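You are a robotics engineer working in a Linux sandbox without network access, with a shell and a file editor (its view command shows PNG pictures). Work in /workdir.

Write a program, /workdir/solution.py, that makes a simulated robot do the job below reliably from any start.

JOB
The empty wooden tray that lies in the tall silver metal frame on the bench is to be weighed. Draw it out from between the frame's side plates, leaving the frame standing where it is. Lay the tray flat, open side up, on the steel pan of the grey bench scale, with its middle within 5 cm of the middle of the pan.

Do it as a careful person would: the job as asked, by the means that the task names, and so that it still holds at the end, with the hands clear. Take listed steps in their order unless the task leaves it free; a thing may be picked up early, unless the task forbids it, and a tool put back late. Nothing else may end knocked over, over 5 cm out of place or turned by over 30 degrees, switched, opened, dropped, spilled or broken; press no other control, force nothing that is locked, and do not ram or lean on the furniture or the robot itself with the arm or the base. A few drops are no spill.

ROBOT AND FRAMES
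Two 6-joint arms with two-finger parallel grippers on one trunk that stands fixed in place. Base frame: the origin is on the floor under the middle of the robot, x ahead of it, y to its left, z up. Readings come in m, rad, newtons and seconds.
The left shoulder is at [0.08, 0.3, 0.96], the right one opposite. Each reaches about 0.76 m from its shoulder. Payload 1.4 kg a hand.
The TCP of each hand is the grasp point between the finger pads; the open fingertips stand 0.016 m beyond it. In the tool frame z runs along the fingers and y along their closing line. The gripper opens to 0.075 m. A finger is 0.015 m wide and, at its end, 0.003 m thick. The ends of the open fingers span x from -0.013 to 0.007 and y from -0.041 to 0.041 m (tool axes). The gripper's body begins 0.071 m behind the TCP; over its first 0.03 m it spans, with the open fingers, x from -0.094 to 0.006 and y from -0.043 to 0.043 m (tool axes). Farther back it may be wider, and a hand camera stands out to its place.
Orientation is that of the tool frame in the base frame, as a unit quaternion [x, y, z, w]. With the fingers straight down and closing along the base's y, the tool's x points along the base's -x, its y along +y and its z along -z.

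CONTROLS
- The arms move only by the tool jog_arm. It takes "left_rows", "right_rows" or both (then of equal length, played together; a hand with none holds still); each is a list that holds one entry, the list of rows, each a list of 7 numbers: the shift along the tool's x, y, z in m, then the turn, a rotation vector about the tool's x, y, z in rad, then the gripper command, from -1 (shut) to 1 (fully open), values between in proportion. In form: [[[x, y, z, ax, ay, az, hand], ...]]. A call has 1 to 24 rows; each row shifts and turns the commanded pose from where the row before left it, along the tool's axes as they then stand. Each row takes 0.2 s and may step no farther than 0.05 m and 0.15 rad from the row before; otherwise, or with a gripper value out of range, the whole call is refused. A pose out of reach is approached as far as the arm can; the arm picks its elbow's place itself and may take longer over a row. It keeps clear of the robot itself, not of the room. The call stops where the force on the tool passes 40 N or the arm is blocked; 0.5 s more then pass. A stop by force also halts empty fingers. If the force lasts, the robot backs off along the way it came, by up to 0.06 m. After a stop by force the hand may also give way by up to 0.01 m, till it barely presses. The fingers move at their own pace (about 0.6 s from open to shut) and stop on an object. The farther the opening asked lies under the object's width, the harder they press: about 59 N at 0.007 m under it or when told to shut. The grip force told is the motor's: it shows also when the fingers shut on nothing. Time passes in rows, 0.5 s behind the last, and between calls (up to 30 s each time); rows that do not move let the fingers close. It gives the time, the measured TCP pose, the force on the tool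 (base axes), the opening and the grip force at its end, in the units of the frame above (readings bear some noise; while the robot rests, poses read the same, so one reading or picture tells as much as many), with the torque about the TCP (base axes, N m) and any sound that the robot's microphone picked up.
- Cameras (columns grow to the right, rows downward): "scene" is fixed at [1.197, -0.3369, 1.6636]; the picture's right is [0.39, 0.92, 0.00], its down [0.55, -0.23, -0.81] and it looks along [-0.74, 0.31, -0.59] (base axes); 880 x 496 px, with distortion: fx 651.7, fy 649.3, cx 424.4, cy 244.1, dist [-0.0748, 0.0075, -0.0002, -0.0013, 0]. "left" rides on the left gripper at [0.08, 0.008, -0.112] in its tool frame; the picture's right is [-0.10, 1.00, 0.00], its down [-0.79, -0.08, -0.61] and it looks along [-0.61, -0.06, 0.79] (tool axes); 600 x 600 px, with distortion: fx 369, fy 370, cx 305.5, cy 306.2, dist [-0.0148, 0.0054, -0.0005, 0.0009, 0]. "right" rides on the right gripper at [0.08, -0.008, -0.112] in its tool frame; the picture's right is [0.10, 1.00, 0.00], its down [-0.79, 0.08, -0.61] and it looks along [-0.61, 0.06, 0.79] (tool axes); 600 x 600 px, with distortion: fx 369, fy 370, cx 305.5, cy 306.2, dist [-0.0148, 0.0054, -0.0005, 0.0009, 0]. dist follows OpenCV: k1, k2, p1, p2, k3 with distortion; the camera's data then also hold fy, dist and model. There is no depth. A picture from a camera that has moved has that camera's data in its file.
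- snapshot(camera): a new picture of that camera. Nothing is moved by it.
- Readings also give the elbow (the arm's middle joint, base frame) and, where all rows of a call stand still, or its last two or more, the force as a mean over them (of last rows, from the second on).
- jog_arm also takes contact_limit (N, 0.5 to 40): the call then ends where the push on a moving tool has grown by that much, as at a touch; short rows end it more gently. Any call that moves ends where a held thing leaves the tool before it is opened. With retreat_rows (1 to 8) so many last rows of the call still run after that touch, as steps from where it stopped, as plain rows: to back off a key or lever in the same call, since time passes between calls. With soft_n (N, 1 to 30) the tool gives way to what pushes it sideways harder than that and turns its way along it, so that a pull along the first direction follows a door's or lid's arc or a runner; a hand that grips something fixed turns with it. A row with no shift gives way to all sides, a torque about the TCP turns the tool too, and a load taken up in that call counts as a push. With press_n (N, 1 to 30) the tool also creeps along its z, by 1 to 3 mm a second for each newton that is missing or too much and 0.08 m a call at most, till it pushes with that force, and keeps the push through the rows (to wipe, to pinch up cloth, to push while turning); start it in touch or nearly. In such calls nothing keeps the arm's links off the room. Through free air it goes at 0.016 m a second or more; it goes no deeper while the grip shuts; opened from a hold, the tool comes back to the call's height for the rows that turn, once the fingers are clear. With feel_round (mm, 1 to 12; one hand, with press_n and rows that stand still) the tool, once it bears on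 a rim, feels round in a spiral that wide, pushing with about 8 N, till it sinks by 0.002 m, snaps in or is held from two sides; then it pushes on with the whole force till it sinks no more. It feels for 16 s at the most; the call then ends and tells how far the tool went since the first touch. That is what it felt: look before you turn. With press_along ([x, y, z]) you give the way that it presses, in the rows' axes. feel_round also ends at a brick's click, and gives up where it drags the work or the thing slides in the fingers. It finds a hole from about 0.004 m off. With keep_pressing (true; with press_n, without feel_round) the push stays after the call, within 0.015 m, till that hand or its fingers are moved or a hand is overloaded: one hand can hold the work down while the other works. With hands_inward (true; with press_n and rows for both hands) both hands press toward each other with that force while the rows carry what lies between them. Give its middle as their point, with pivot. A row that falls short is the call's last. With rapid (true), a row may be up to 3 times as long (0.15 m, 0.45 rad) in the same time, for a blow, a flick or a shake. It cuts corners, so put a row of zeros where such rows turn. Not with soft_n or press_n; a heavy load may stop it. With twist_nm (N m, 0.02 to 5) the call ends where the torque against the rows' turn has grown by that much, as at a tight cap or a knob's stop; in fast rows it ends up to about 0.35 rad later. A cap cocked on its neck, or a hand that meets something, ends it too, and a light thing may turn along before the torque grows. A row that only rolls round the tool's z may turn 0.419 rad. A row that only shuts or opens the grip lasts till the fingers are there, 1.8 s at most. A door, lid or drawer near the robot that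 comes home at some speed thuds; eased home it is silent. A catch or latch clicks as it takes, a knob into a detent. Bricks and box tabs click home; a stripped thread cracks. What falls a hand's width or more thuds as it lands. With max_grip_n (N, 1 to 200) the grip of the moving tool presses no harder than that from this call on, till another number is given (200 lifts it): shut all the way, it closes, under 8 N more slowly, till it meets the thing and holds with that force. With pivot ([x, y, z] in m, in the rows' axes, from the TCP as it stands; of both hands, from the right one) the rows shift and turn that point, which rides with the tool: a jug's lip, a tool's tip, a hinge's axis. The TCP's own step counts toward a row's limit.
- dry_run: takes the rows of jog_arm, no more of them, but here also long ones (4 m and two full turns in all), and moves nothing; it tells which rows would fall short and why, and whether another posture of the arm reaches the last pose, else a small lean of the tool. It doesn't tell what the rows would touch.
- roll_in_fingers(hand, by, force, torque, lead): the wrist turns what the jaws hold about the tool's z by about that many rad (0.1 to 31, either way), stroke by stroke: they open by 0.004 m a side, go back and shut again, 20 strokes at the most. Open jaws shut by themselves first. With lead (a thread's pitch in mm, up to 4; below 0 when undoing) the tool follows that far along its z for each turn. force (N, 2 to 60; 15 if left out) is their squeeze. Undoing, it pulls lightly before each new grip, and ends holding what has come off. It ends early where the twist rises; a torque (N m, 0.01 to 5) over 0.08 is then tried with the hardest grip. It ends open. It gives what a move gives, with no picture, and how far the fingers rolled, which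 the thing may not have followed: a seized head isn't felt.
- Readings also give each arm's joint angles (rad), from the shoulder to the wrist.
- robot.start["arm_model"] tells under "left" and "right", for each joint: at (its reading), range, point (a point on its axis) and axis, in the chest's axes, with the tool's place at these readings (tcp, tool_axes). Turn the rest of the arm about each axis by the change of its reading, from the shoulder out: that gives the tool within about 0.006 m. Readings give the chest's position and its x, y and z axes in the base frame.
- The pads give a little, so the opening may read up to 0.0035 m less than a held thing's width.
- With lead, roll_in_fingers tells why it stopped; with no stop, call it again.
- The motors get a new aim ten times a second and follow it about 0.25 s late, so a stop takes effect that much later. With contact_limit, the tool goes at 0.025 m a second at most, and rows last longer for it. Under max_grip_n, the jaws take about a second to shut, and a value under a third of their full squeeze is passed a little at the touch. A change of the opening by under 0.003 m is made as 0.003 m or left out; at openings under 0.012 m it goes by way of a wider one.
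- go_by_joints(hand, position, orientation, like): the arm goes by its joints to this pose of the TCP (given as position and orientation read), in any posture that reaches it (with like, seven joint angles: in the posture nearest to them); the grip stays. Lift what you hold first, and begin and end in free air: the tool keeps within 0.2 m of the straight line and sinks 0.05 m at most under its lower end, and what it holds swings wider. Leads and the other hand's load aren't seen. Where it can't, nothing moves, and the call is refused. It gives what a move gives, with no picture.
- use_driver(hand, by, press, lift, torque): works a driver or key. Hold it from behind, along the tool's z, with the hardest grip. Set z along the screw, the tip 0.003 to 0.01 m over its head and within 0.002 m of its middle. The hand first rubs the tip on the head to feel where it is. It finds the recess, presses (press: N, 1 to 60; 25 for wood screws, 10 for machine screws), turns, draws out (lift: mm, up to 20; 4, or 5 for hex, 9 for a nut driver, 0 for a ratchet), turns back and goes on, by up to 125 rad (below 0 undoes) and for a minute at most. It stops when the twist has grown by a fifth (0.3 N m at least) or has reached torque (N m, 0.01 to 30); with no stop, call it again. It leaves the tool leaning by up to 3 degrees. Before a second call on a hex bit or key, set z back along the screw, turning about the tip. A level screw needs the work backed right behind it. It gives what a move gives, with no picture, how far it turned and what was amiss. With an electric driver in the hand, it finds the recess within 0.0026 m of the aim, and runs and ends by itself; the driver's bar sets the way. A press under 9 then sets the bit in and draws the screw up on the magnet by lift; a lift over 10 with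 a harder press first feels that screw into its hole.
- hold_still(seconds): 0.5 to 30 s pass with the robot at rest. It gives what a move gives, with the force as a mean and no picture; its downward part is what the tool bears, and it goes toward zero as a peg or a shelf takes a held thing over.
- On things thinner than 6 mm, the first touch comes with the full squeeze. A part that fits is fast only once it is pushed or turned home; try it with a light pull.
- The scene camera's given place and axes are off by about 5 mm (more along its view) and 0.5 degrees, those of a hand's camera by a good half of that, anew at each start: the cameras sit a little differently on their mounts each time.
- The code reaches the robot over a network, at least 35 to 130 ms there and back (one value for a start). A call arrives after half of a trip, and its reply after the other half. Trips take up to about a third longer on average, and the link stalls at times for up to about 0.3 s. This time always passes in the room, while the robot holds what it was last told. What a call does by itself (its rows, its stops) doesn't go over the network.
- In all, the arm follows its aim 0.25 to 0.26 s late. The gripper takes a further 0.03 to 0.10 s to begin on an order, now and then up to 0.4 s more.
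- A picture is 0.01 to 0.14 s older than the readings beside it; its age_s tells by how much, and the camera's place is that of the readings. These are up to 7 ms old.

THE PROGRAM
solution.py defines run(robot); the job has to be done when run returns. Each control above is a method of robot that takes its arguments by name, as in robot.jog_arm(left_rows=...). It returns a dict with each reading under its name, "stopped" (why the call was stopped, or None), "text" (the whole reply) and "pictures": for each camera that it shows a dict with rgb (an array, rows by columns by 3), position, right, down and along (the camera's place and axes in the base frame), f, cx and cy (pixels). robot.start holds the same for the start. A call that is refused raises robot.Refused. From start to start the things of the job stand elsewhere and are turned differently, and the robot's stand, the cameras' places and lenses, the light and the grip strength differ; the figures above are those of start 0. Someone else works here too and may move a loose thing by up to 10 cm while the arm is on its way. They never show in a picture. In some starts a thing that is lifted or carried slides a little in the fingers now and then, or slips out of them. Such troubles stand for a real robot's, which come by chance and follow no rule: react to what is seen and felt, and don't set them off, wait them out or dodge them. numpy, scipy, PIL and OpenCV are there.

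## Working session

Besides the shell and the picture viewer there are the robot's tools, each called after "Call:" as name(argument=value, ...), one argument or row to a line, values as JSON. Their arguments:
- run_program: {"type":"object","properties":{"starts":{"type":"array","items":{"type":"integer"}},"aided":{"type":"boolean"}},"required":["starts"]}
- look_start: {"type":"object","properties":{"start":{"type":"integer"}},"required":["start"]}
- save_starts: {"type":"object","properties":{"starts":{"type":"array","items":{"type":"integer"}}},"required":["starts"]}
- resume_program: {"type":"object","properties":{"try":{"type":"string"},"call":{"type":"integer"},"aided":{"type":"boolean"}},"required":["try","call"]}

Start 0 reads:
time: 0.0
left_position: [0.3063, 0.3007, 1.0334]
left_orientation: [0.005, 1.0, 0.005, 0.003]
left_force: [0.6, -0.3, 0.1]
left_moment: [0.0, -0.02, 0.02]
left_opening: 0.0749
left_gripper_force: 0.1
left_joint angles: [0.005, 0.084, 0.0, 1.525, 1.527, 1.581, -0.005]
left_elbow: [0.102, 0.3, 1.223]
right_position: [0.2362, -0.4623, 1.0341]
right_orientation: [0.003, 1.0, -0.003, -0.002]
right_force: [0.3, 0.2, -0.1]
right_moment: [-0.02, 0.02, -0.05]
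right_opening: 0.0749
right_gripper_force: 0.1
right_joint angles: [-0.632, 0.026, 0.0, 1.585, 1.532, 1.576, -0.627]
right_elbow: [0.0819, -0.316, 1.2241]
chest position: [-0.0002, 0.0001, 0.9598]
chest axes: [[1.0, 0.0, 0.0], [0.0, 1.0, 0.0], [0.0, 0.0, 1.0]]
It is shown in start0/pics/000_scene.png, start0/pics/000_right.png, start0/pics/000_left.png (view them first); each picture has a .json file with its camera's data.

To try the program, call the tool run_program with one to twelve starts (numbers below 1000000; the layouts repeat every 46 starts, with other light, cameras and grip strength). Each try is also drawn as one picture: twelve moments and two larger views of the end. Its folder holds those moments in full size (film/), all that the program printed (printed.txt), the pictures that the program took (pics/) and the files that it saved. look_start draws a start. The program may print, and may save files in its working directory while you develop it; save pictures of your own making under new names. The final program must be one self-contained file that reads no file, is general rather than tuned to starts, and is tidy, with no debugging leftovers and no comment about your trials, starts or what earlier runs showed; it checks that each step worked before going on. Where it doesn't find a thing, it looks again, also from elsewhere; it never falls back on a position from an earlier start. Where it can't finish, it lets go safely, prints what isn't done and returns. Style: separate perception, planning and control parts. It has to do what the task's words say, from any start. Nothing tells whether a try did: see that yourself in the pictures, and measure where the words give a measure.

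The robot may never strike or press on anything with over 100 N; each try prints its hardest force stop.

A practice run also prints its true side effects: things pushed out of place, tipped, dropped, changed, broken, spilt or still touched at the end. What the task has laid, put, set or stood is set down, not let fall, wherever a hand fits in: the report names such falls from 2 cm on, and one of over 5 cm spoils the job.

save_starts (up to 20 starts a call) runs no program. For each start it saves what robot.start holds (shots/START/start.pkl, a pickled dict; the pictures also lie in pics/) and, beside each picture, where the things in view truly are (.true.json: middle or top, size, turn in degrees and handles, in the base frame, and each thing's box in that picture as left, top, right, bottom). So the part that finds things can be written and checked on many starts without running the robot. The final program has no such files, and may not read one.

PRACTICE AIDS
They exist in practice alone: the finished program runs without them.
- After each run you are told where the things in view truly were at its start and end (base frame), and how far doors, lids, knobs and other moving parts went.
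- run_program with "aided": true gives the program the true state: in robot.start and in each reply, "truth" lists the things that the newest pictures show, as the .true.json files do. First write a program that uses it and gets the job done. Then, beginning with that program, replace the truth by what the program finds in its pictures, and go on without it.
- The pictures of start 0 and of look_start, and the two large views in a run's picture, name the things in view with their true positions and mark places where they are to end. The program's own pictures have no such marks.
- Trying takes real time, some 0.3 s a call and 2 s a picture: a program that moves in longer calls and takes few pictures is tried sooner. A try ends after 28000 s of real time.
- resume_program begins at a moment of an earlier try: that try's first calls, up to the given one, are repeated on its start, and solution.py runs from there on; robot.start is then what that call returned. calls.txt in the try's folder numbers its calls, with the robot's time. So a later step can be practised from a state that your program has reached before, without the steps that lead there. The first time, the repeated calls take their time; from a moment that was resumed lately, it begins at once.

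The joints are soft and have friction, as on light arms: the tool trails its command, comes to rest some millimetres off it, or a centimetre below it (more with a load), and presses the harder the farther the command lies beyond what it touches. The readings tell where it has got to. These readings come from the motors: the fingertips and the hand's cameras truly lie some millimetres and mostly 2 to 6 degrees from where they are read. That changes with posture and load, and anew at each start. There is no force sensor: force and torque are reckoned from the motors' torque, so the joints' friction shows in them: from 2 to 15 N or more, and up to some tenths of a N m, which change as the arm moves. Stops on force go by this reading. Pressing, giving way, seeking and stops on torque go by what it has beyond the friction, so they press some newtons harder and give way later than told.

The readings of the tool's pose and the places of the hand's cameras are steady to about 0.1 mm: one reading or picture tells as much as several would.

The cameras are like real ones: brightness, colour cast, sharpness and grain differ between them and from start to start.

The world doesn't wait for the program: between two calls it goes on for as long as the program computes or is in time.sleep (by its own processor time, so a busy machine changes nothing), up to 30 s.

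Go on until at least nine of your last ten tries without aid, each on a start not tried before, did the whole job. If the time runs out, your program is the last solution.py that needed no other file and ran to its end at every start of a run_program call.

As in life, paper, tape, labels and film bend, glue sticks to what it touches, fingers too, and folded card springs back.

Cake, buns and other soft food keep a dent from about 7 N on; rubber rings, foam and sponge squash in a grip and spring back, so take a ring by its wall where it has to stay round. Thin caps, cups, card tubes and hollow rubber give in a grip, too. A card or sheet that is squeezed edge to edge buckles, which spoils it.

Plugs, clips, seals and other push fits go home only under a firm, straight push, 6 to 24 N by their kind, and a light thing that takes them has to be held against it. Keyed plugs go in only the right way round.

```bash
cd /workdir; ls -laR . | head -50; cat start0/pics/*.json; python3 -c "import cv2, scipy, numpy; print(cv2.__version__, scipy.__version__, numpy.__version__)"; nproc; free -g
```

```text
.:
total 16
drwxr-xr-x  4 agent agent 4096 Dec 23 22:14 .
drwxr-xr-x 22 root  root  4096 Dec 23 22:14 ..
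drwxr-xr-x  2 agent agent 4096 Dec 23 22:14 pics
drwxr-xr-x  3 agent agent 4096 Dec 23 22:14 start0

./pics:
total 8
drwxr-xr-x 2 agent agent 4096 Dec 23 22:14 .
drwxr-xr-x 4 agent agent 4096 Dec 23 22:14 ..

./start0:
total 12
drwxr-xr-x 3 agent agent 4096 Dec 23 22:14 .
drwxr-xr-x 4 agent agent 4096 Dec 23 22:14 ..
drwxr-xr-x 2 agent agent 4096 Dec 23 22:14 pics

./start0/pics:
total 1588
drwxr-xr-x 2 agent agent   4096 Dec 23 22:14 .
drwxr-xr-x 3 agent agent   4096 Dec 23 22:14 ..
-rw-r--r-- 1 agent agent    278 Jan  1  1970 000_left.json
-rw-r--r-- 1 agent agent 509252 Jan  1  1970 000_left.png
-rw-r--r-- 1 agent agent    278 Jan  1  1970 000_right.json
-rw-r--r-- 1 agent agent 478157 Jan  1  1970 000_right.png
-rw-r--r-- 1 agent agent    277 Jan  1  1970 000_scene.json
-rw-r--r-- 1 agent agent 612666 Jan  1  1970 000_scene.png
{"position": [0.2252, 0.3076, 1.1442], "right": [0.1071, 0.9941, 0.0119], "down": [0.7826, -0.0916, 0.6157], "along": [0.6132, -0.0567, -0.7879], "f": 369.0, "cx": 305.5, "cy": 306.2, "fy": 370.0, "dist": [-0.0148, 0.0054, -0.0005, 0.0009, 0], "model": "radial", "age_s": 0.036}{"position": [0.1571, -0.4694, 1.1466], "right": [-0.0922, 0.9958, -0.0034], "down": [0.7893, 0.0752, 0.6094], "along": [0.607, 0.0535, -0.7929], "f": 369.0, "cx": 305.5, "cy": 306.2, "fy": 370.0, "dist": [-0.0148, 0.0054, -0.0005, 0.0009, 0], "model": "radial", "age_s": 0.029}{"position": [1.197, -0.3369, 1.6636], "right": [0.3863, 0.9224, 0.0], "down": [0.5463, -0.2288, -0.8058], "along": [-0.7432, 0.3112, -0.5922], "f": 651.7, "cx": 424.4, "cy": 244.1, "fy": 649.3, "dist": [-0.0748, 0.0075, -0.0002, -0.0013, 0], "model": "radial", "age_s": 0.044}4.12.0 1.16.1 2.3.5
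2
               total        used        free      shared  buff/cache   available
Mem:               3           0           3           0           0           3
Swap:              0           0           0
```

View /workdir/start0/pics/000_scene.png

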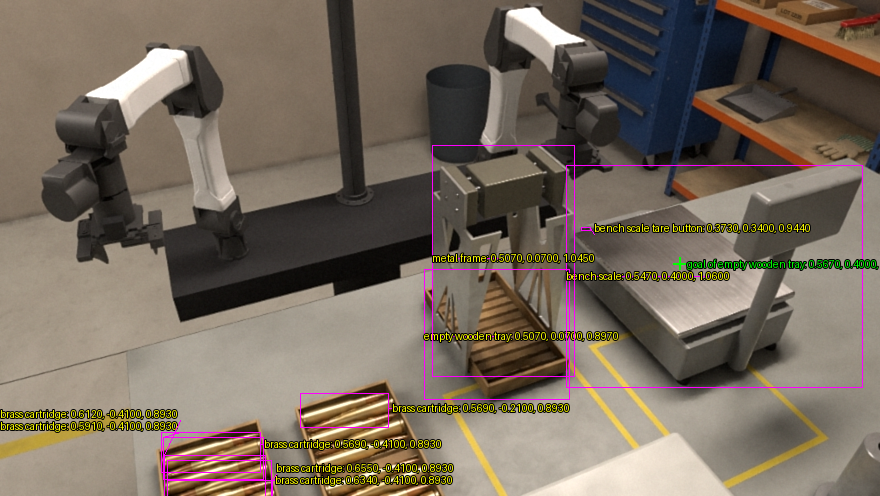

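View /workdir/start0/pics/000_right.png

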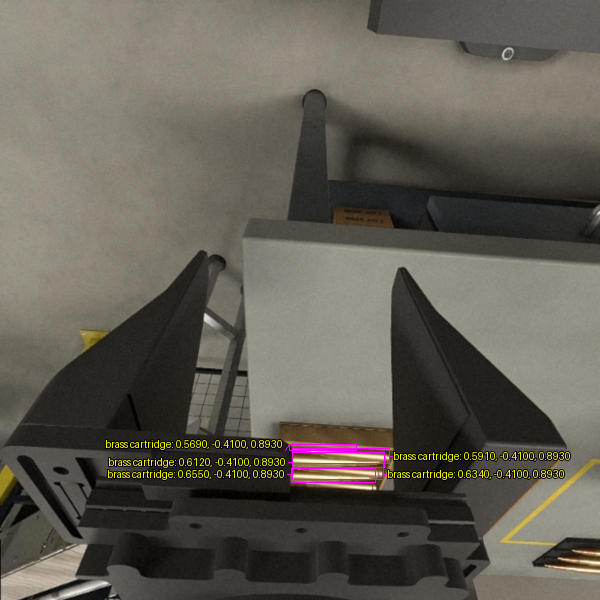

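View /workdir/start0/pics/000_left.png

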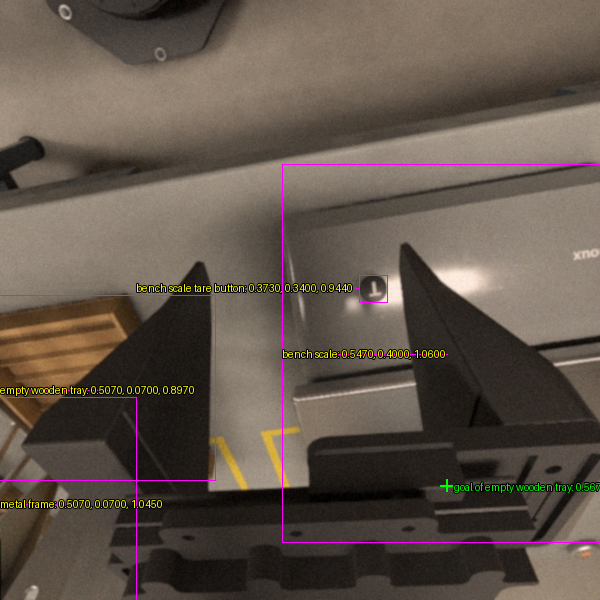

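Call:
save_starts(
  starts=[0,1,2,3,4,5,6,7,8,9,10,11,12,13,14,15,16,17,18,19],
)

```text
shots/0: start.pkl, pics/000_scene.true.json, pics/000_right.true.json, pics/000_left.true.json
shots/1: start.pkl, pics/000_scene.true.json, pics/000_right.true.json, pics/000_left.true.json
shots/2: start.pkl, pics/000_scene.true.json, pics/000_right.true.json, pics/000_left.true.json
shots/3: start.pkl, pics/000_scene.true.json, pics/000_right.true.json, pics/000_left.true.json
shots/4: start.pkl, pics/000_scene.true.json, pics/000_right.true.json, pics/000_left.true.json
shots/5: start.pkl, pics/000_scene.true.json, pics/000_right.true.json, pics/000_left.true.json
shots/6: start.pkl, pics/000_scene.true.json, pics/000_right.true.json, pics/000_left.true.json
shots/7: start.pkl, pics/000_scene.true.json, pics/000_right.true.json, pics/000_left.true.json
shots/8: start.pkl, pics/000_scene.true.json, pics/000_right.true.json, pics/000_left.true.json
shots/9: start.pkl, pics/000_scene.true.json, pics/000_right.true.json, pics/000_left.true.json
shots/10: start.pkl, pics/000_scene.true.json, pics/000_right.true.json, pics/000_left.true.json
shots/11: start.pkl, pics/000_scene.true.json, pics/000_right.true.json, pics/000_left.true.json
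shots/12: start.pkl, pics/000_scene.true.json, pics/000_right.true.json, pics/000_left.true.json
shots/13: start.pkl, pics/000_scene.true.json, pics/000_right.true.json, pics/000_left.true.json
shots/14: start.pkl, pics/000_scene.true.json, pics/000_right.true.json, pics/000_left.true.json
shots/15: start.pkl, pics/000_scene.true.json, pics/000_right.true.json, pics/000_left.true.json
shots/16: start.pkl, pics/000_scene.true.json, pics/000_right.true.json, pics/000_left.true.json
shots/17: start.pkl, pics/000_scene.true.json, pics/000_right.true.json, pics/000_left.true.json
shots/18: start.pkl, pics/000_scene.true.json, pics/000_right.true.json, pics/000_left.true.json
shots/19: start.pkl, pics/000_scene.true.json, pics/000_right.true.json, pics/000_left.true.json
```

Call:
look_start(
  start=1,
)

```text
time: 0.0
left_position: [0.3021, 0.3, 0.888]
left_orientation: [0.004, 1.0, 0.003, -0.008]
left_force: [0.5, -0.7, 0.1]
left_moment: [0.0, 0.0, -0.01]
left_opening: 0.075
left_gripper_force: 0.0
left_joint angles: [0.005, 0.134, 0.0, 2.058, 0.963, 1.576, -0.003]
left_elbow: [0.115, 0.3, 1.222]
right_position: [0.3063, -0.2999, 0.8845]
right_orientation: [-0.004, 1.0, -0.004, 0.002]
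right_force: [0.9, 0.1, -0.2]
right_moment: [0.01, 0.0, -0.02]
right_opening: 0.075
right_gripper_force: 0.1
right_joint angles: [0.005, 0.138, 0.0, 2.066, 0.934, 1.578, -0.003]
right_elbow: [0.116, -0.3, 1.2221]
chest position: [-0.0, -0.0001, 0.9601]
chest axes: [[1.0, 0.0, 0.0], [0.0, 1.0, 0.0], [0.0, 0.0, 1.0]]
pictures: runs/002_start1/pics/000_scene.png, runs/002_start1/pics/000_right.png, runs/002_start1/pics/000_left.png
```

```bash
cd /workdir; ls -R shots/0 runs; cat shots/0/pics/000_scene.true.json; python3 -c "
import pickle
d=pickle.load(open('shots/0/start.pkl','rb'))
for k,v in d.items():
    if k=='pictures':
        for c,p in v.items(): print(c,{a:(b if a!='rgb' else b.shape) for a,b in p.items()})
    else: print(k,v)
"
```

```text
runs:
002_start1

runs/002_start1:
pics

runs/002_start1/pics:
000_left.json
000_left.png
000_right.json
000_right.png
000_scene.json
000_scene.png

shots/0:
pics
start.pkl

shots/0/pics:
000_left.json
000_left.png
000_left.true.json
000_right.json
000_right.png
000_right.true.json
000_scene.json
000_scene.png
000_scene.true.json
{"time_s": 0.0, "things": [{"name": "empty wooden tray", "centre": [0.507, 0.07, 0.897], "size": [0.146, 0.25, 0.027], "yaw": -90.0, "tilt": 0, "foot_top_z": [0.884, 0.911], "box": [424, 269, 569, 399]}, {"name": "bench scale pan", "top": [0.567, 0.4, 0.985], "size": [0.226, 0.28], "yaw": -90.0}, {"name": "bench scale tare button", "centre": [0.373, 0.34, 0.944], "handles": [[0.373, 0.34, 0.946]], "moves": "slides", "axis": [0.51, 0.0, -0.86], "now": -0.0, "shut_open": [0.0, 0.002], "box": [581, 227, 590, 230]}, {"name": "bench scale", "centre": [0.547, 0.4, 1.06], "size": [0.25, 0.42, 0.36], "yaw": -90.0, "tilt": 0, "foot_top_z": [0.88, 1.24], "box": [566, 165, 862, 387]}, {"name": "metal frame",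 "centre": [0.507, 0.07, 1.045], "size": [0.164, 0.132, 0.33], "yaw": -90.0, "tilt": 0, "foot_top_z": [0.88, 1.21], "box": [432, 145, 574, 376]}, {"name": "brass cartridge", "centre": [0.569, -0.41, 0.893], "size": [0.02, 0.02, 0.136], "yaw": 3.0, "tilt": 91, "foot_top_z": [0.88, 0.906], "box": [161, 432, 260, 472]}, {"name": "brass cartridge", "centre": [0.591, -0.41, 0.893], "size": [0.02, 0.02, 0.136], "yaw": 3.0, "tilt": 91, "foot_top_z": [0.88, 0.906], "box": [163, 437, 263, 479]}, {"name": "brass cartridge", "centre": [0.612, -0.41, 0.893], "size": [0.02, 0.02, 0.136], "yaw": 3.0, "tilt": 91, "foot_top_z": [0.88, 0.906], "box": [164, 455, 265, 498]}, {"name": "brass cartridge", "centre": [0.634, -0.41, 0.893], "size": [0.02, 0.02, 0.136], "yaw": 3.0, "tilt": 91, "foot_top_z": [0.88, 0.906], "box": [167, 460, 271, 505]}, {"name": "brass cartridge", "centre": [0.569, -0.21, 0.893], "size": [0.02, 0.02, 0.136], "yaw": 3.0, "tilt": 91, "foot_top_z": [0.88, 0.906], "box": [300, 393, 388, 427]}, {"name": "brass cartridge", "centre": [0.655, -0.41, 0.893], "size": [0.02, 0.02, 0.136], "yaw": 3.0, "tilt": 91, "foot_top_z": [0.88, 0.906], "box": [167, 480, 272, 514]}]}stopped None
text time: 0.0
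left_position: [0.3063, 0.3007, 1.0334]
left_orientation: [0.005, 1.0, 0.005, 0.003]
left_force: [0.6, -0.3, 0.1]
left_moment: [0.0, -0.02, 0.02]
left_opening: 0.0749
left_gripper_force: 0.1
left_joint angles: [0.005, 0.084, 0.0, 1.525, 1.527, 1.581, -0.005]
left_elbow: [0.102, 0.3, 1.223]
right_position: [0.2362, -0.4623, 1.0341]
right_orientation: [0.003, 1.0, -0.003, -0.002]
right_force: [0.3, 0.2, -0.1]
right_moment: [-0.02, 0.02, -0.05]
right_opening: 0.0749
right_gripper_force: 0.1
right_joint angles: [-0.632, 0.026, 0.0, 1.585, 1.532, 1.576, -0.627]
right_elbow: [0.0819, -0.316, 1.2241]
chest position: [-0.0002, 0.0001, 0.9598]
chest axes: [[1.0, 0.0, 0.0], [0.0, 1.0, 0.0], [0.0, 0.0, 1.0]]
time 0.0
left_position [0.3063, 0.3007, 1.0334]
left_orientation [0.005, 1.0, 0.005, 0.003]
left_force [0.6, -0.3, 0.1]
left_moment [0.0, -0.02, 0.02]
left_opening 0.0749
left_gripper_force 0.1
left_joint angles [0.005, 0.084, 0.0, 1.525, 1.527, 1.581, -0.005]
left_elbow [0.102, 0.3, 1.223]
right_position [0.2362, -0.4623, 1.0341]
right_orientation [0.003, 1.0, -0.003, -0.002]
right_force [0.3, 0.2, -0.1]
right_moment [-0.02, 0.02, -0.05]
right_opening 0.0749
right_gripper_force 0.1
right_joint angles [-0.632, 0.026, 0.0, 1.585, 1.532, 1.576, -0.627]
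right_elbow [0.0819, -0.316, 1.2241]
chest position [-0.0002, 0.0001, 0.9598]
chest axes [[1.0, 0.0, 0.0], [0.0, 1.0, 0.0], [0.0, 0.0, 1.0]]
scene {'position': array([ 1.197 , -0.3369,  1.6636]), 'right': array([0.3863, 0.9224, 0.    ]), 'down': array([ 0.5463, -0.2288, -0.8058]), 'along': array([-0.7432,  0.3112, -0.5922]), 'f': 651.7, 'cx': 424.4, 'cy': 244.1, 'fy': 649.3, 'dist': array([-0.0748,  0.0075, -0.0002, -0.0013,  0.    ]), 'model': 'radial', 'age_s': 0.044, 'rgb': (496, 880, 3)}
right {'position': array([ 0.1571, -0.4694,  1.1466]), 'right': array([-0.0922,  0.9958, -0.0034]), 'down': array([0.7893, 0.0752, 0.6094]), 'along': array([ 0.607 ,  0.0535, -0.7929]), 'f': 369.0, 'cx': 305.5, 'cy': 306.2, 'fy': 370.0, 'dist': array([-0.0148,  0.0054, -0.0005,  0.0009,  0.    ]), 'model': 'radial', 'age_s': 0.029, 'rgb': (600, 600, 3)}
left {'position': array([0.2252, 0.3076, 1.1442]), 'right': array([0.1071, 0.9941, 0.0119]), 'down': array([ 0.7826, -0.0916,  0.6157]), 'along': array([ 0.6132, -0.0567, -0.7879]), 'f': 369.0, 'cx': 305.5, 'cy': 306.2, 'fy': 370.0, 'dist': array([-0.0148,  0.0054, -0.0005,  0.0009,  0.    ]), 'model': 'radial', 'age_s': 0.036, 'rgb': (600, 600, 3)}
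arm_model {'left': {'at': [0.00541, 0.0836, 0.0, 1.52524, 1.52751, 1.58109, -0.00471], 'range': [[-2.58309, 3.01942], [-1.53589, 2.05949], [0.0, 0.0], [0.03491, 3.05433], [-1.53589, 1.53589], [0.03491, 3.10669], [-2.05949, 2.05949]], 'point': [[0.06, 0.3, -0.0409], [0.08, 0.2999, 0.0], [0.08, 0.2999, 0.0], [0.1021, 0.2998, 0.2631], [0.3492, 0.2984, 0.3137], [0.3891, 0.2982, 0.2399], [0.3497, 0.2988, 0.2044]], 'axis': [[0.0, 0.0, -1.0], [0.0053, 1.0, 0.0], [0.0, 0.0, 0.0], [0.0053, 1.0, 0.0], [0.0053, 1.0, 0.0], [1.0, -0.0053, 0.0053], [-0.0053, -0.0103, 0.9999]], 'slides': [False, False, False, False, False, False, False], 'tcp': [0.3064, 0.3006, 0.0732], 'tool_axes': [[-0.9999, 0.0101, -0.0052], [0.0101, 0.9999, 0.0103], [0.0053, 0.0103, -0.9999]]}, 'right': {'at': [-0.63198, 0.02548, 0.0, 1.58511, 1.53153, 1.57673, -0.6264], 'range': [[-2.58309, 3.01942], [-1.53589, 2.05949], [0.0, 0.0], [0.03491, 3.05433], [-1.53589, 1.53589], [0.03491, 3.10669], [-2.05949, 2.05949]], 'point': [[0.06, -0.3, -0.0409], [0.0762, -0.3118, 0.0], [0.0762, -0.3118, 0.0], [0.0816, -0.3158, 0.2639], [0.281, -0.4618, 0.3141], [0.3129, -0.4851, 0.2401], [0.2808, -0.462, 0.2048]], 'axis': [[0.0, 0.0, 1.0], [0.5908, 0.8068, 0.0], [0.0, 0.0, 0.0], [0.5908, 0.8068, 0.0], [0.5908, 0.8068, 0.0], [-0.8068, 0.5908, 0.0005], [-0.0039, -0.0045, -1.0]], 'slides': [False, False, False, False, False, False, False], 'tcp': [0.2363, -0.4623, 0.074], 'tool_axes': [[-1.0, 0.0057, 0.0039], [0.0056, 1.0, -0.0045], [-0.0039, -0.0045, -1.0]]}}
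```

Call:
save_starts(
  starts=[20,21,22,23,24,25,26,27,28,29,30,31,32,33],
)

```text
shots/20: start.pkl, pics/000_scene.true.json, pics/000_right.true.json, pics/000_left.true.json
shots/21: start.pkl, pics/000_scene.true.json, pics/000_right.true.json, pics/000_left.true.json
shots/22: start.pkl, pics/000_scene.true.json, pics/000_right.true.json, pics/000_left.true.json
shots/23: start.pkl, pics/000_scene.true.json, pics/000_right.true.json, pics/000_left.true.json
shots/24: start.pkl, pics/000_scene.true.json, pics/000_right.true.json, pics/000_left.true.json
shots/25: start.pkl, pics/000_scene.true.json, pics/000_right.true.json, pics/000_left.true.json
shots/26: start.pkl, pics/000_scene.true.json, pics/000_right.true.json, pics/000_left.true.json
shots/27: start.pkl, pics/000_scene.true.json, pics/000_right.true.json, pics/000_left.true.json
shots/28: start.pkl, pics/000_scene.true.json, pics/000_right.true.json, pics/000_left.true.json
shots/29: start.pkl, pics/000_scene.true.json, pics/000_right.true.json, pics/000_left.true.json
shots/30: start.pkl, pics/000_scene.true.json, pics/000_right.true.json, pics/000_left.true.json
shots/31: start.pkl, pics/000_scene.true.json, pics/000_right.true.json, pics/000_left.true.json
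shots/32: start.pkl, pics/000_scene.true.json, pics/000_right.true.json, pics/000_left.true.json
shots/33: start.pkl, pics/000_scene.true.json, pics/000_right.true.json, pics/000_left.true.json
```

View /workdir/runs/002_start1/pics/000_scene.png

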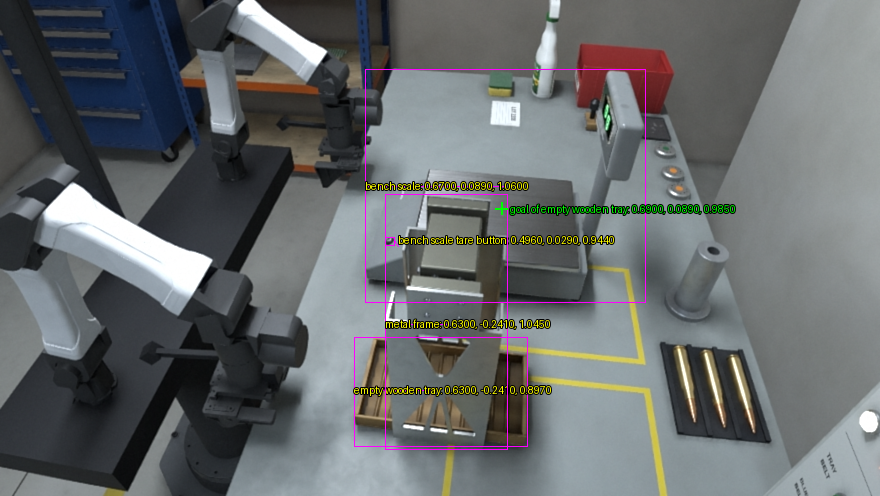

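```bash
cd /workdir; mkdir -p dev; cat > dev/tab.py <<'E'
import pickle,json,numpy as np,glob
for s in range(34):
    d=pickle.load(open(f'shots/{s}/start.pkl','rb'))
    T={}
    for c in ['scene','left','right']:
        for t in json.load(open(f'shots/{s}/pics/000_{c}.true.json'))['things']:
            T.setdefault(t['name'],t)
    tr=T.get('empty wooden tray');fr=T.get('metal frame');pan=T.get('bench scale pan')
    p=d['pictures']['scene']
    print(s,'tray',tr['centre'],tr['size'],tr['yaw'],'| fr',fr['centre'],fr['yaw'],'| pan',pan and pan['top'],pan and pan['yaw'],'| cam',p['position'].round(2),p['rgb'].shape[:2],round(p['f']),'| L',np.round(d['left_position'],2),'R',np.round(d['right_position'],2),'chest',np.round(d['chest position'],2))
    if s==0: pass
names=set()
for f in glob.glob('shots/*/pics/*.true.json'):
    for t in json.load(open(f))['things']: names.add(t['name'])
print(names)
E
python3 dev/tab.py
cat > dev/sheet.py <<'E'
import pickle,cv2,numpy as np
for k in range(0,34,6):
    ims=[]
    for s in range(k,k+6):
        if s>=34: ims.append(np.zeros((496,880,3),np.uint8));continue
        d=pickle.load(open(f'shots/{s}/start.pkl','rb'))
        im=d['pictures']['scene']['rgb'][:,:,::-1].copy()
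        im=cv2.resize(im,(880,496))
        cv2.putText(im,str(s),(10,30),0,1,(0,255,255),2)
        ims.append(im)
    cv2.imwrite(f'dev/sheet{k}.jpg',np.vstack([np.hstack(ims[i:i+2]) for i in (0,2,4)]),[1,90])
E
python3 dev/sheet.py
```

```text
0 tray [0.507, 0.07, 0.897] [0.146, 0.25, 0.027] -90.0 | fr [0.507, 0.07, 1.045] -90.0 | pan [0.567, 0.4, 0.985] -90.0 | cam [ 1.2  -0.34  1.66] (496, 880) 652 | L [0.31 0.3  1.03] R [ 0.24 -0.46  1.03] chest [-0.    0.    0.96]
1 tray [0.63, -0.241, 0.897] [0.146, 0.25, 0.027] -90.0 | fr [0.63, -0.241, 1.045] -90.0 | pan [0.69, 0.089, 0.985] -90.0 | cam [ 0.66 -0.71  1.64] (496, 880) 557 | L [0.3  0.3  0.89] R [ 0.31 -0.3   0.88] chest [-0.   -0.    0.96]Traceback (most recent call last):
  File "/workdir/dev/tab.py", line 10, in <module>
    print(s,'tray',tr['centre'],tr['size'],tr['yaw'],'| fr',fr['centre'],fr['yaw'],'| pan',pan and pan['top'],pan and pan['yaw'],'| cam',p['position'].round(2),p['rgb'].shape[:2],round(p['f']),'| L',np.round(d['left_position'],2),'R',np.round(d['right_position'],2),'chest',np.round(d['chest position'],2))
                                                            ~~^^^^^^^^^^
TypeError: 'NoneType' object is not subscriptable
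```

View /workdir/dev/sheet0.jpg

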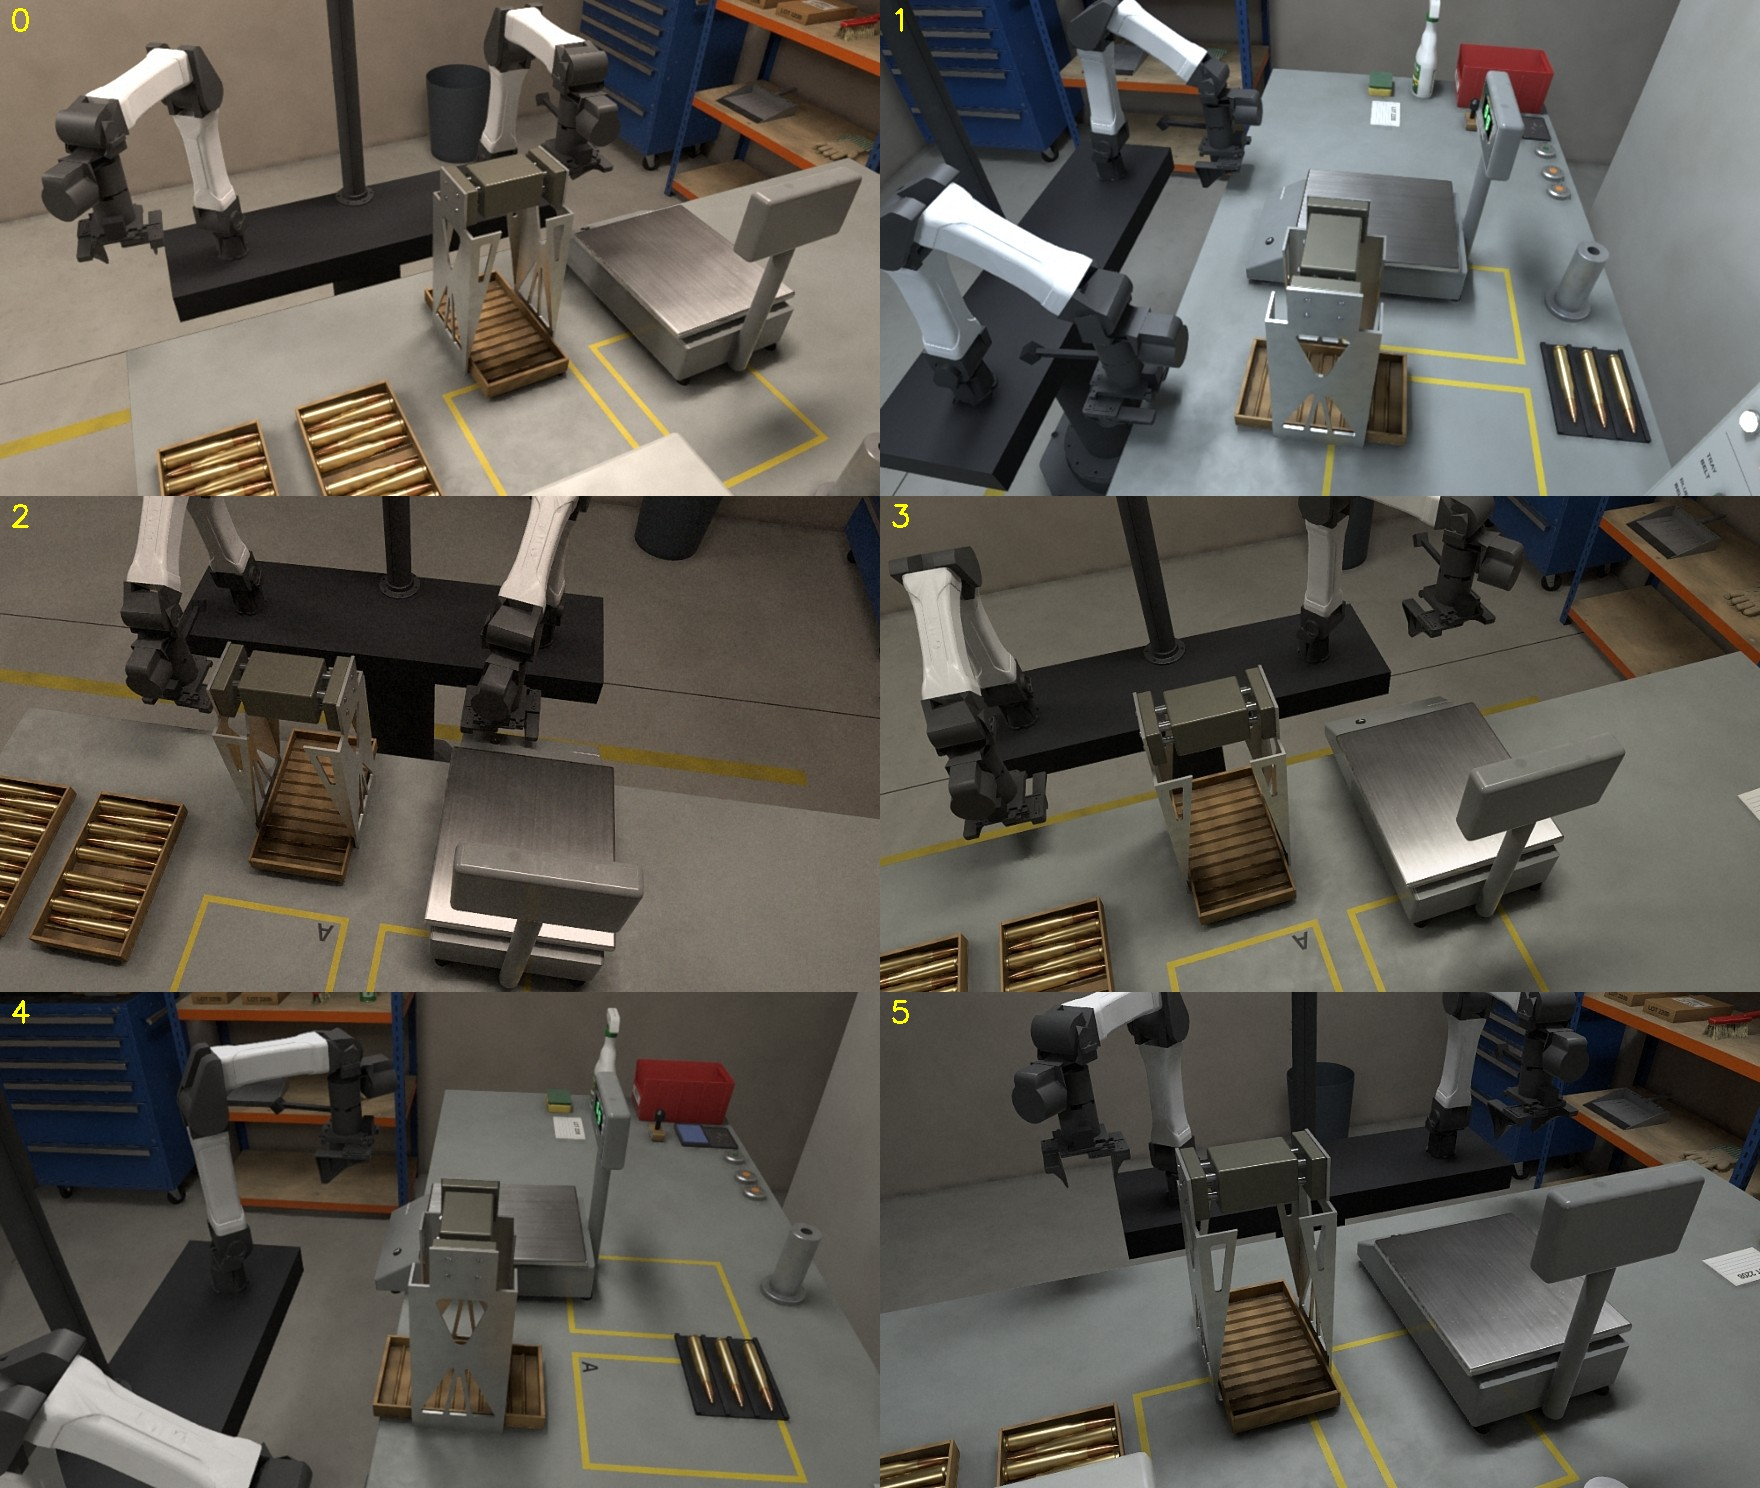

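```bash
cd /workdir; cat > dev/tab.py <<'E'
import pickle,json,numpy as np,glob
for s in range(34):
    d=pickle.load(open(f'shots/{s}/start.pkl','rb'))
    T={}
    for c in ['scene','left','right']:
        for t in json.load(open(f'shots/{s}/pics/000_{c}.true.json'))['things']:
            T.setdefault(t['name'],t)
    tr=T.get('empty wooden tray',{});fr=T.get('metal frame',{});pan=T.get('bench scale pan',{})
    p=d['pictures']['scene']
    print(s,'tray',tr.get('centre'),tr.get('yaw'),'| fr',fr.get('centre'),fr.get('yaw'),'| pan',pan.get('top'),pan.get('yaw'),'| cam',p['position'].round(2),round(p['f']),'| L',np.round(d['left_position'],2),'R',np.round(d['right_position'],2),'ch',np.round(d['chest position'][2],2), tr.get('size'))
names=set()
for f in glob.glob('shots/*/pics/*.true.json'):
    for t in json.load(open(f))['things']: names.add(t['name'])
print(names)
E
python3 dev/tab.py
```

```text
0 tray [0.507, 0.07, 0.897] -90.0 | fr [0.507, 0.07, 1.045] -90.0 | pan [0.567, 0.4, 0.985] -90.0 | cam [ 1.2  -0.34  1.66] 652 | L [0.31 0.3  1.03] R [ 0.24 -0.46  1.03] ch 0.96 [0.146, 0.25, 0.027]
1 tray [0.63, -0.241, 0.897] -90.0 | fr [0.63, -0.241, 1.045] -90.0 | pan [0.69, 0.089, 0.985] -90.0 | cam [ 0.66 -0.71  1.64] 557 | L [0.3  0.3  0.89] R [ 0.31 -0.3   0.88] ch 0.96 [0.146, 0.25, 0.027]
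2 tray [0.518, -0.03, 0.897] -90.0 | fr None None | pan [0.574, 0.3, 0.98] -90.0 | cam [1.   0.23 1.81] 652 | L [0.3  0.25 0.89] R [ 0.31 -0.3   0.88] ch 0.96 [0.146, 0.25, 0.027]
3 tray [0.481, 0.02, 0.897] -90.0 | fr None None | pan [0.541, 0.35, 0.985] -90.0 | cam [ 1.04 -0.03  1.77] 652 | L [0.24 0.46 1.03] R [ 0.3  -0.3   0.88] ch 0.96 [0.146, 0.25, 0.027]
4 tray [0.517, 0.07, 0.897] -90.0 | fr None None | pan None None | cam [ 0.54 -0.61  1.67] 652 | L [0.24 0.46 1.03] R [ 0.31 -0.3   0.88] ch 0.96 [0.146, 0.25, 0.027]
5 tray [0.58, -0.275, 0.897] -90.0 | fr [0.58, -0.275, 1.045] -90.0 | pan [0.64, 0.055, 0.985] -90.0 | cam [ 1.23 -0.43  1.56] 648 | L [0.31 0.3  1.03] R [ 0.24 -0.46  1.03] ch 0.96 [0.146, 0.25, 0.027]
6 tray [0.498, 0.02, 0.897] -90.0 | fr None None | pan [0.558, 0.35, 0.985] -90.0 | cam [ 1.03 -0.36  1.65] 652 | L [0.24 0.46 1.03] R [ 0.31 -0.3   0.88] ch 0.96 [0.146, 0.25, 0.027]
7 tray [0.614, -0.13, 0.897] -90.0 | fr None None | pan [0.674, 0.2, 0.985] -90.0 | cam [1.14 0.03 1.78] 652 | L [0.31 0.3  1.03] R [ 0.24 -0.47  1.03] ch 0.96 [0.146, 0.25, 0.027]
8 tray [0.555, -0.18, 0.897] -90.0 | fr [0.555, -0.18, 1.045] -90.0 | pan [0.615, 0.15, 0.985] -90.0 | cam [ 1.13 -0.46  1.52] 607 | L [0.31 0.3  0.89] R [ 0.31 -0.3   0.88] ch 0.96 [0.146, 0.25, 0.027]
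9 tray [0.675, -0.13, 0.897] -90.0 | fr None None | pan [0.735, 0.2, 0.985] -90.0 | cam [ 1.16 -0.27  1.73] 600 | L [0.31 0.3  0.89] R [ 0.31 -0.3   0.88] ch 0.96 [0.146, 0.25, 0.027]
10 tray [0.46, -0.08, 0.897] -90.0 | fr [0.46, -0.08, 1.045] -90.0 | pan [0.516, 0.25, 0.979] -90.0 | cam [ 0.47 -0.48  1.78] 595 | L [0.24 0.46 1.03] R [ 0.31 -0.3   0.88] ch 0.96 [0.146, 0.25, 0.027]
11 tray [0.479, -0.13, 0.897] -90.0 | fr [0.479, -0.13, 1.045] -90.0 | pan [0.539, 0.2, 0.985] -90.0 | cam [ 0.47 -0.93  2.01] 652 | L [0.3  0.3  1.03] R [ 0.23 -0.46  1.03] ch 0.96 [0.146, 0.25, 0.027]
12 tray [0.587, -0.13, 0.897] -90.0 | fr [0.587, -0.13, 1.045] -90.0 | pan [0.647, 0.2, 0.985] -90.0 | cam [ 1.16 -0.36  1.61] 620 | L [0.31 0.3  0.88] R [ 0.31 -0.3   0.88] ch 0.96 [0.146, 0.25, 0.027]
13 tray [0.518, 0.02, 0.897] -90.0 | fr None None | pan [0.578, 0.35, 0.985] -90.0 | cam [ 1.04 -0.08  1.78] 652 | L [0.24 0.46 1.03] R [ 0.3  -0.3   0.88] ch 0.96 [0.146, 0.25, 0.027]
14 tray [0.503, 0.02, 0.897] -90.0 | fr [0.503, 0.02, 1.045] -90.0 | pan [0.563, 0.35, 0.985] -90.0 | cam [ 0.49 -0.56  1.72] 649 | L [0.24 0.46 1.03] R [ 0.31 -0.3   0.88] ch 0.96 [0.146, 0.25, 0.027]
15 tray [0.605, -0.18, 0.897] -90.0 | fr [0.605, -0.18, 1.045] -90.0 | pan [0.665, 0.15, 0.985] -90.0 | cam [ 1.08 -0.3   1.73] 585 | L [0.31 0.3  0.89] R [ 0.4  -0.3   0.88] ch 0.96 [0.146, 0.25, 0.027]
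16 tray [0.63, -0.034, 0.897] -90.0 | fr None None | pan [0.69, 0.296, 0.985] -90.0 | cam [ 1.25 -0.24  1.65] 652 | L [0.31 0.3  0.88] R [ 0.31 -0.3   0.88] ch 0.96 [0.146, 0.25, 0.027]
17 tray [0.495, 0.02, 0.897] -90.0 | fr None None | pan [0.555, 0.35, 0.985] -90.0 | cam [ 1.07 -0.08  1.74] 652 | L [0.23 0.46 1.03] R [ 0.31 -0.3   0.88] ch 0.96 [0.146, 0.25, 0.027]
18 tray [0.546, -0.03, 0.897] -90.0 | fr [0.546, -0.03, 1.045] -90.0 | pan [0.606, 0.3, 0.985] -90.0 | cam [1.02 0.26 1.84] 652 | L [0.31 0.3  1.03] R [ 0.24 -0.46  1.03] ch 0.96 [0.146, 0.25, 0.027]
19 tray [0.494, 0.12, 0.897] -90.0 | fr None None | pan [0.554, 0.45, 0.985] -90.0 | cam [ 1.22 -0.16  1.58] 652 | L [0.24 0.46 1.03] R [ 0.31 -0.3   0.88] ch 0.96 [0.146, 0.25, 0.027]
20 tray [0.537, -0.03, 0.897] -90.0 | fr None None | pan [0.597, 0.3, 0.985] -90.0 | cam [-0.17  0.47  2.05] 652 | L [0.29 0.38 0.88] R [ 0.31 -0.3   0.88] ch 0.96 [0.146, 0.25, 0.027]
21 tray [0.497, 0.02, 0.897] -90.0 | fr None None | pan [0.557, 0.35, 0.985] -90.0 | cam [ 1.2  -0.09  1.6 ] 652 | L [0.24 0.46 1.03] R [ 0.31 -0.3   0.88] ch 0.96 [0.146, 0.25, 0.027]
22 tray [0.521, -0.08, 0.897] -90.0 | fr [0.521, -0.08, 1.045] -90.0 | pan [0.581, 0.25, 0.985] -90.0 | cam [ 1.2  -0.46  1.96] 652 | L [0.24 0.46 1.03] R [ 0.31 -0.3   0.88] ch 0.96 [0.146, 0.25, 0.027]
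23 tray [0.68, -0.276, 0.897] -90.0 | fr [0.68, -0.276, 1.045] -90.0 | pan [0.74, 0.054, 0.985] -90.0 | cam [ 1.37 -0.47  1.99] 652 | L [0.31 0.3  0.89] R [ 0.31 -0.3   0.89] ch 0.96 [0.146, 0.25, 0.027]
24 tray [0.665, -0.18, 0.897] -90.0 | fr [0.665, -0.18, 1.045] -90.0 | pan [0.725, 0.15, 0.985] -90.0 | cam [ 0.06 -0.5   1.63] 460 | L [0.31 0.3  0.88] R [ 0.31 -0.3   0.88] ch 0.96 [0.146, 0.25, 0.027]
25 tray [0.508, 0.07, 0.897] -90.0 | fr None None | pan [0.564, 0.4, 0.979] -90.0 | cam [ 1.18 -0.11  1.63] 652 | L [0.24 0.46 1.03] R [ 0.31 -0.3   0.88] ch 0.96 [0.146, 0.25, 0.027]
26 tray [0.463, -0.08, 0.897] -90.0 | fr [0.463, -0.08, 1.045] -90.0 | pan [0.523, 0.25, 0.985] -90.0 | cam [ 1.17 -0.3   2.09] 652 | L [0.31 0.3  1.03] R [ 0.24 -0.46  1.03] ch 0.96 [0.146, 0.25, 0.027]
27 tray [0.63, -0.242, 0.897] -90.0 | fr [0.63, -0.242, 1.045] -90.0 | pan [0.69, 0.088, 0.985] -90.0 | cam [ 1.14 -0.5   1.58] 560 | L [0.3  0.3  0.89] R [ 0.31 -0.3   0.88] ch 0.96 [0.146, 0.25, 0.027]
28 tray [0.624, -0.13, 0.897] -90.0 | fr None None | pan [0.684, 0.2, 0.985] -90.0 | cam [0.56 0.56 1.78] 634 | L [0.3  0.3  1.03] R [ 0.24 -0.46  1.03] ch 0.96 [0.146, 0.25, 0.027]
29 tray [0.502, 0.02, 0.897] -90.0 | fr None None | pan [0.562, 0.35, 0.985] -90.0 | cam [ 1.14 -0.19  1.63] 652 | L [0.24 0.46 1.03] R [ 0.31 -0.3   0.88] ch 0.96 [0.146, 0.25, 0.027]
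30 tray [0.467, -0.23, 0.897] -90.0 | fr [0.467, -0.23, 1.045] -90.0 | pan [0.527, 0.1, 0.985] -90.0 | cam [ 1.   -0.31  1.74] 608 | L [0.31 0.3  1.03] R [ 0.24 -0.46  1.03] ch 0.96 [0.146, 0.25, 0.027]
31 tray [0.544, -0.13, 0.897] -90.0 | fr None None | pan [0.604, 0.2, 0.985] -90.0 | cam [0.53 0.59 1.72] 623 | L [0.31 0.3  1.03] R [ 0.24 -0.46  1.03] ch 0.96 [0.146, 0.25, 0.027]
32 tray [0.658, -0.03, 0.897] -90.0 | fr [0.658, -0.03, 1.045] -90.0 | pan None None | cam [1.24 0.22 1.74] 652 | L [0.4  0.3  0.89] R [ 0.4  -0.3   0.88] ch 0.96 [0.146, 0.25, 0.027]
33 tray [0.511, 0.07, 0.897] -90.0 | fr None None | pan [0.567, 0.4, 0.979] -90.0 | cam [-0.05  0.3   1.83] 652 | L [0.24 0.46 1.03] R [ 0.31 -0.3   0.88] ch 0.96 [0.146, 0.25, 0.027]
{'part-filled wooden tray', 'bench scale tare button', 'left bench drawer', 'metal frame', 'empty wooden tray', 'bench scale', 'full wooden tray', 'brass cartridge', 'right bench drawer', 'bench scale pan'}
```

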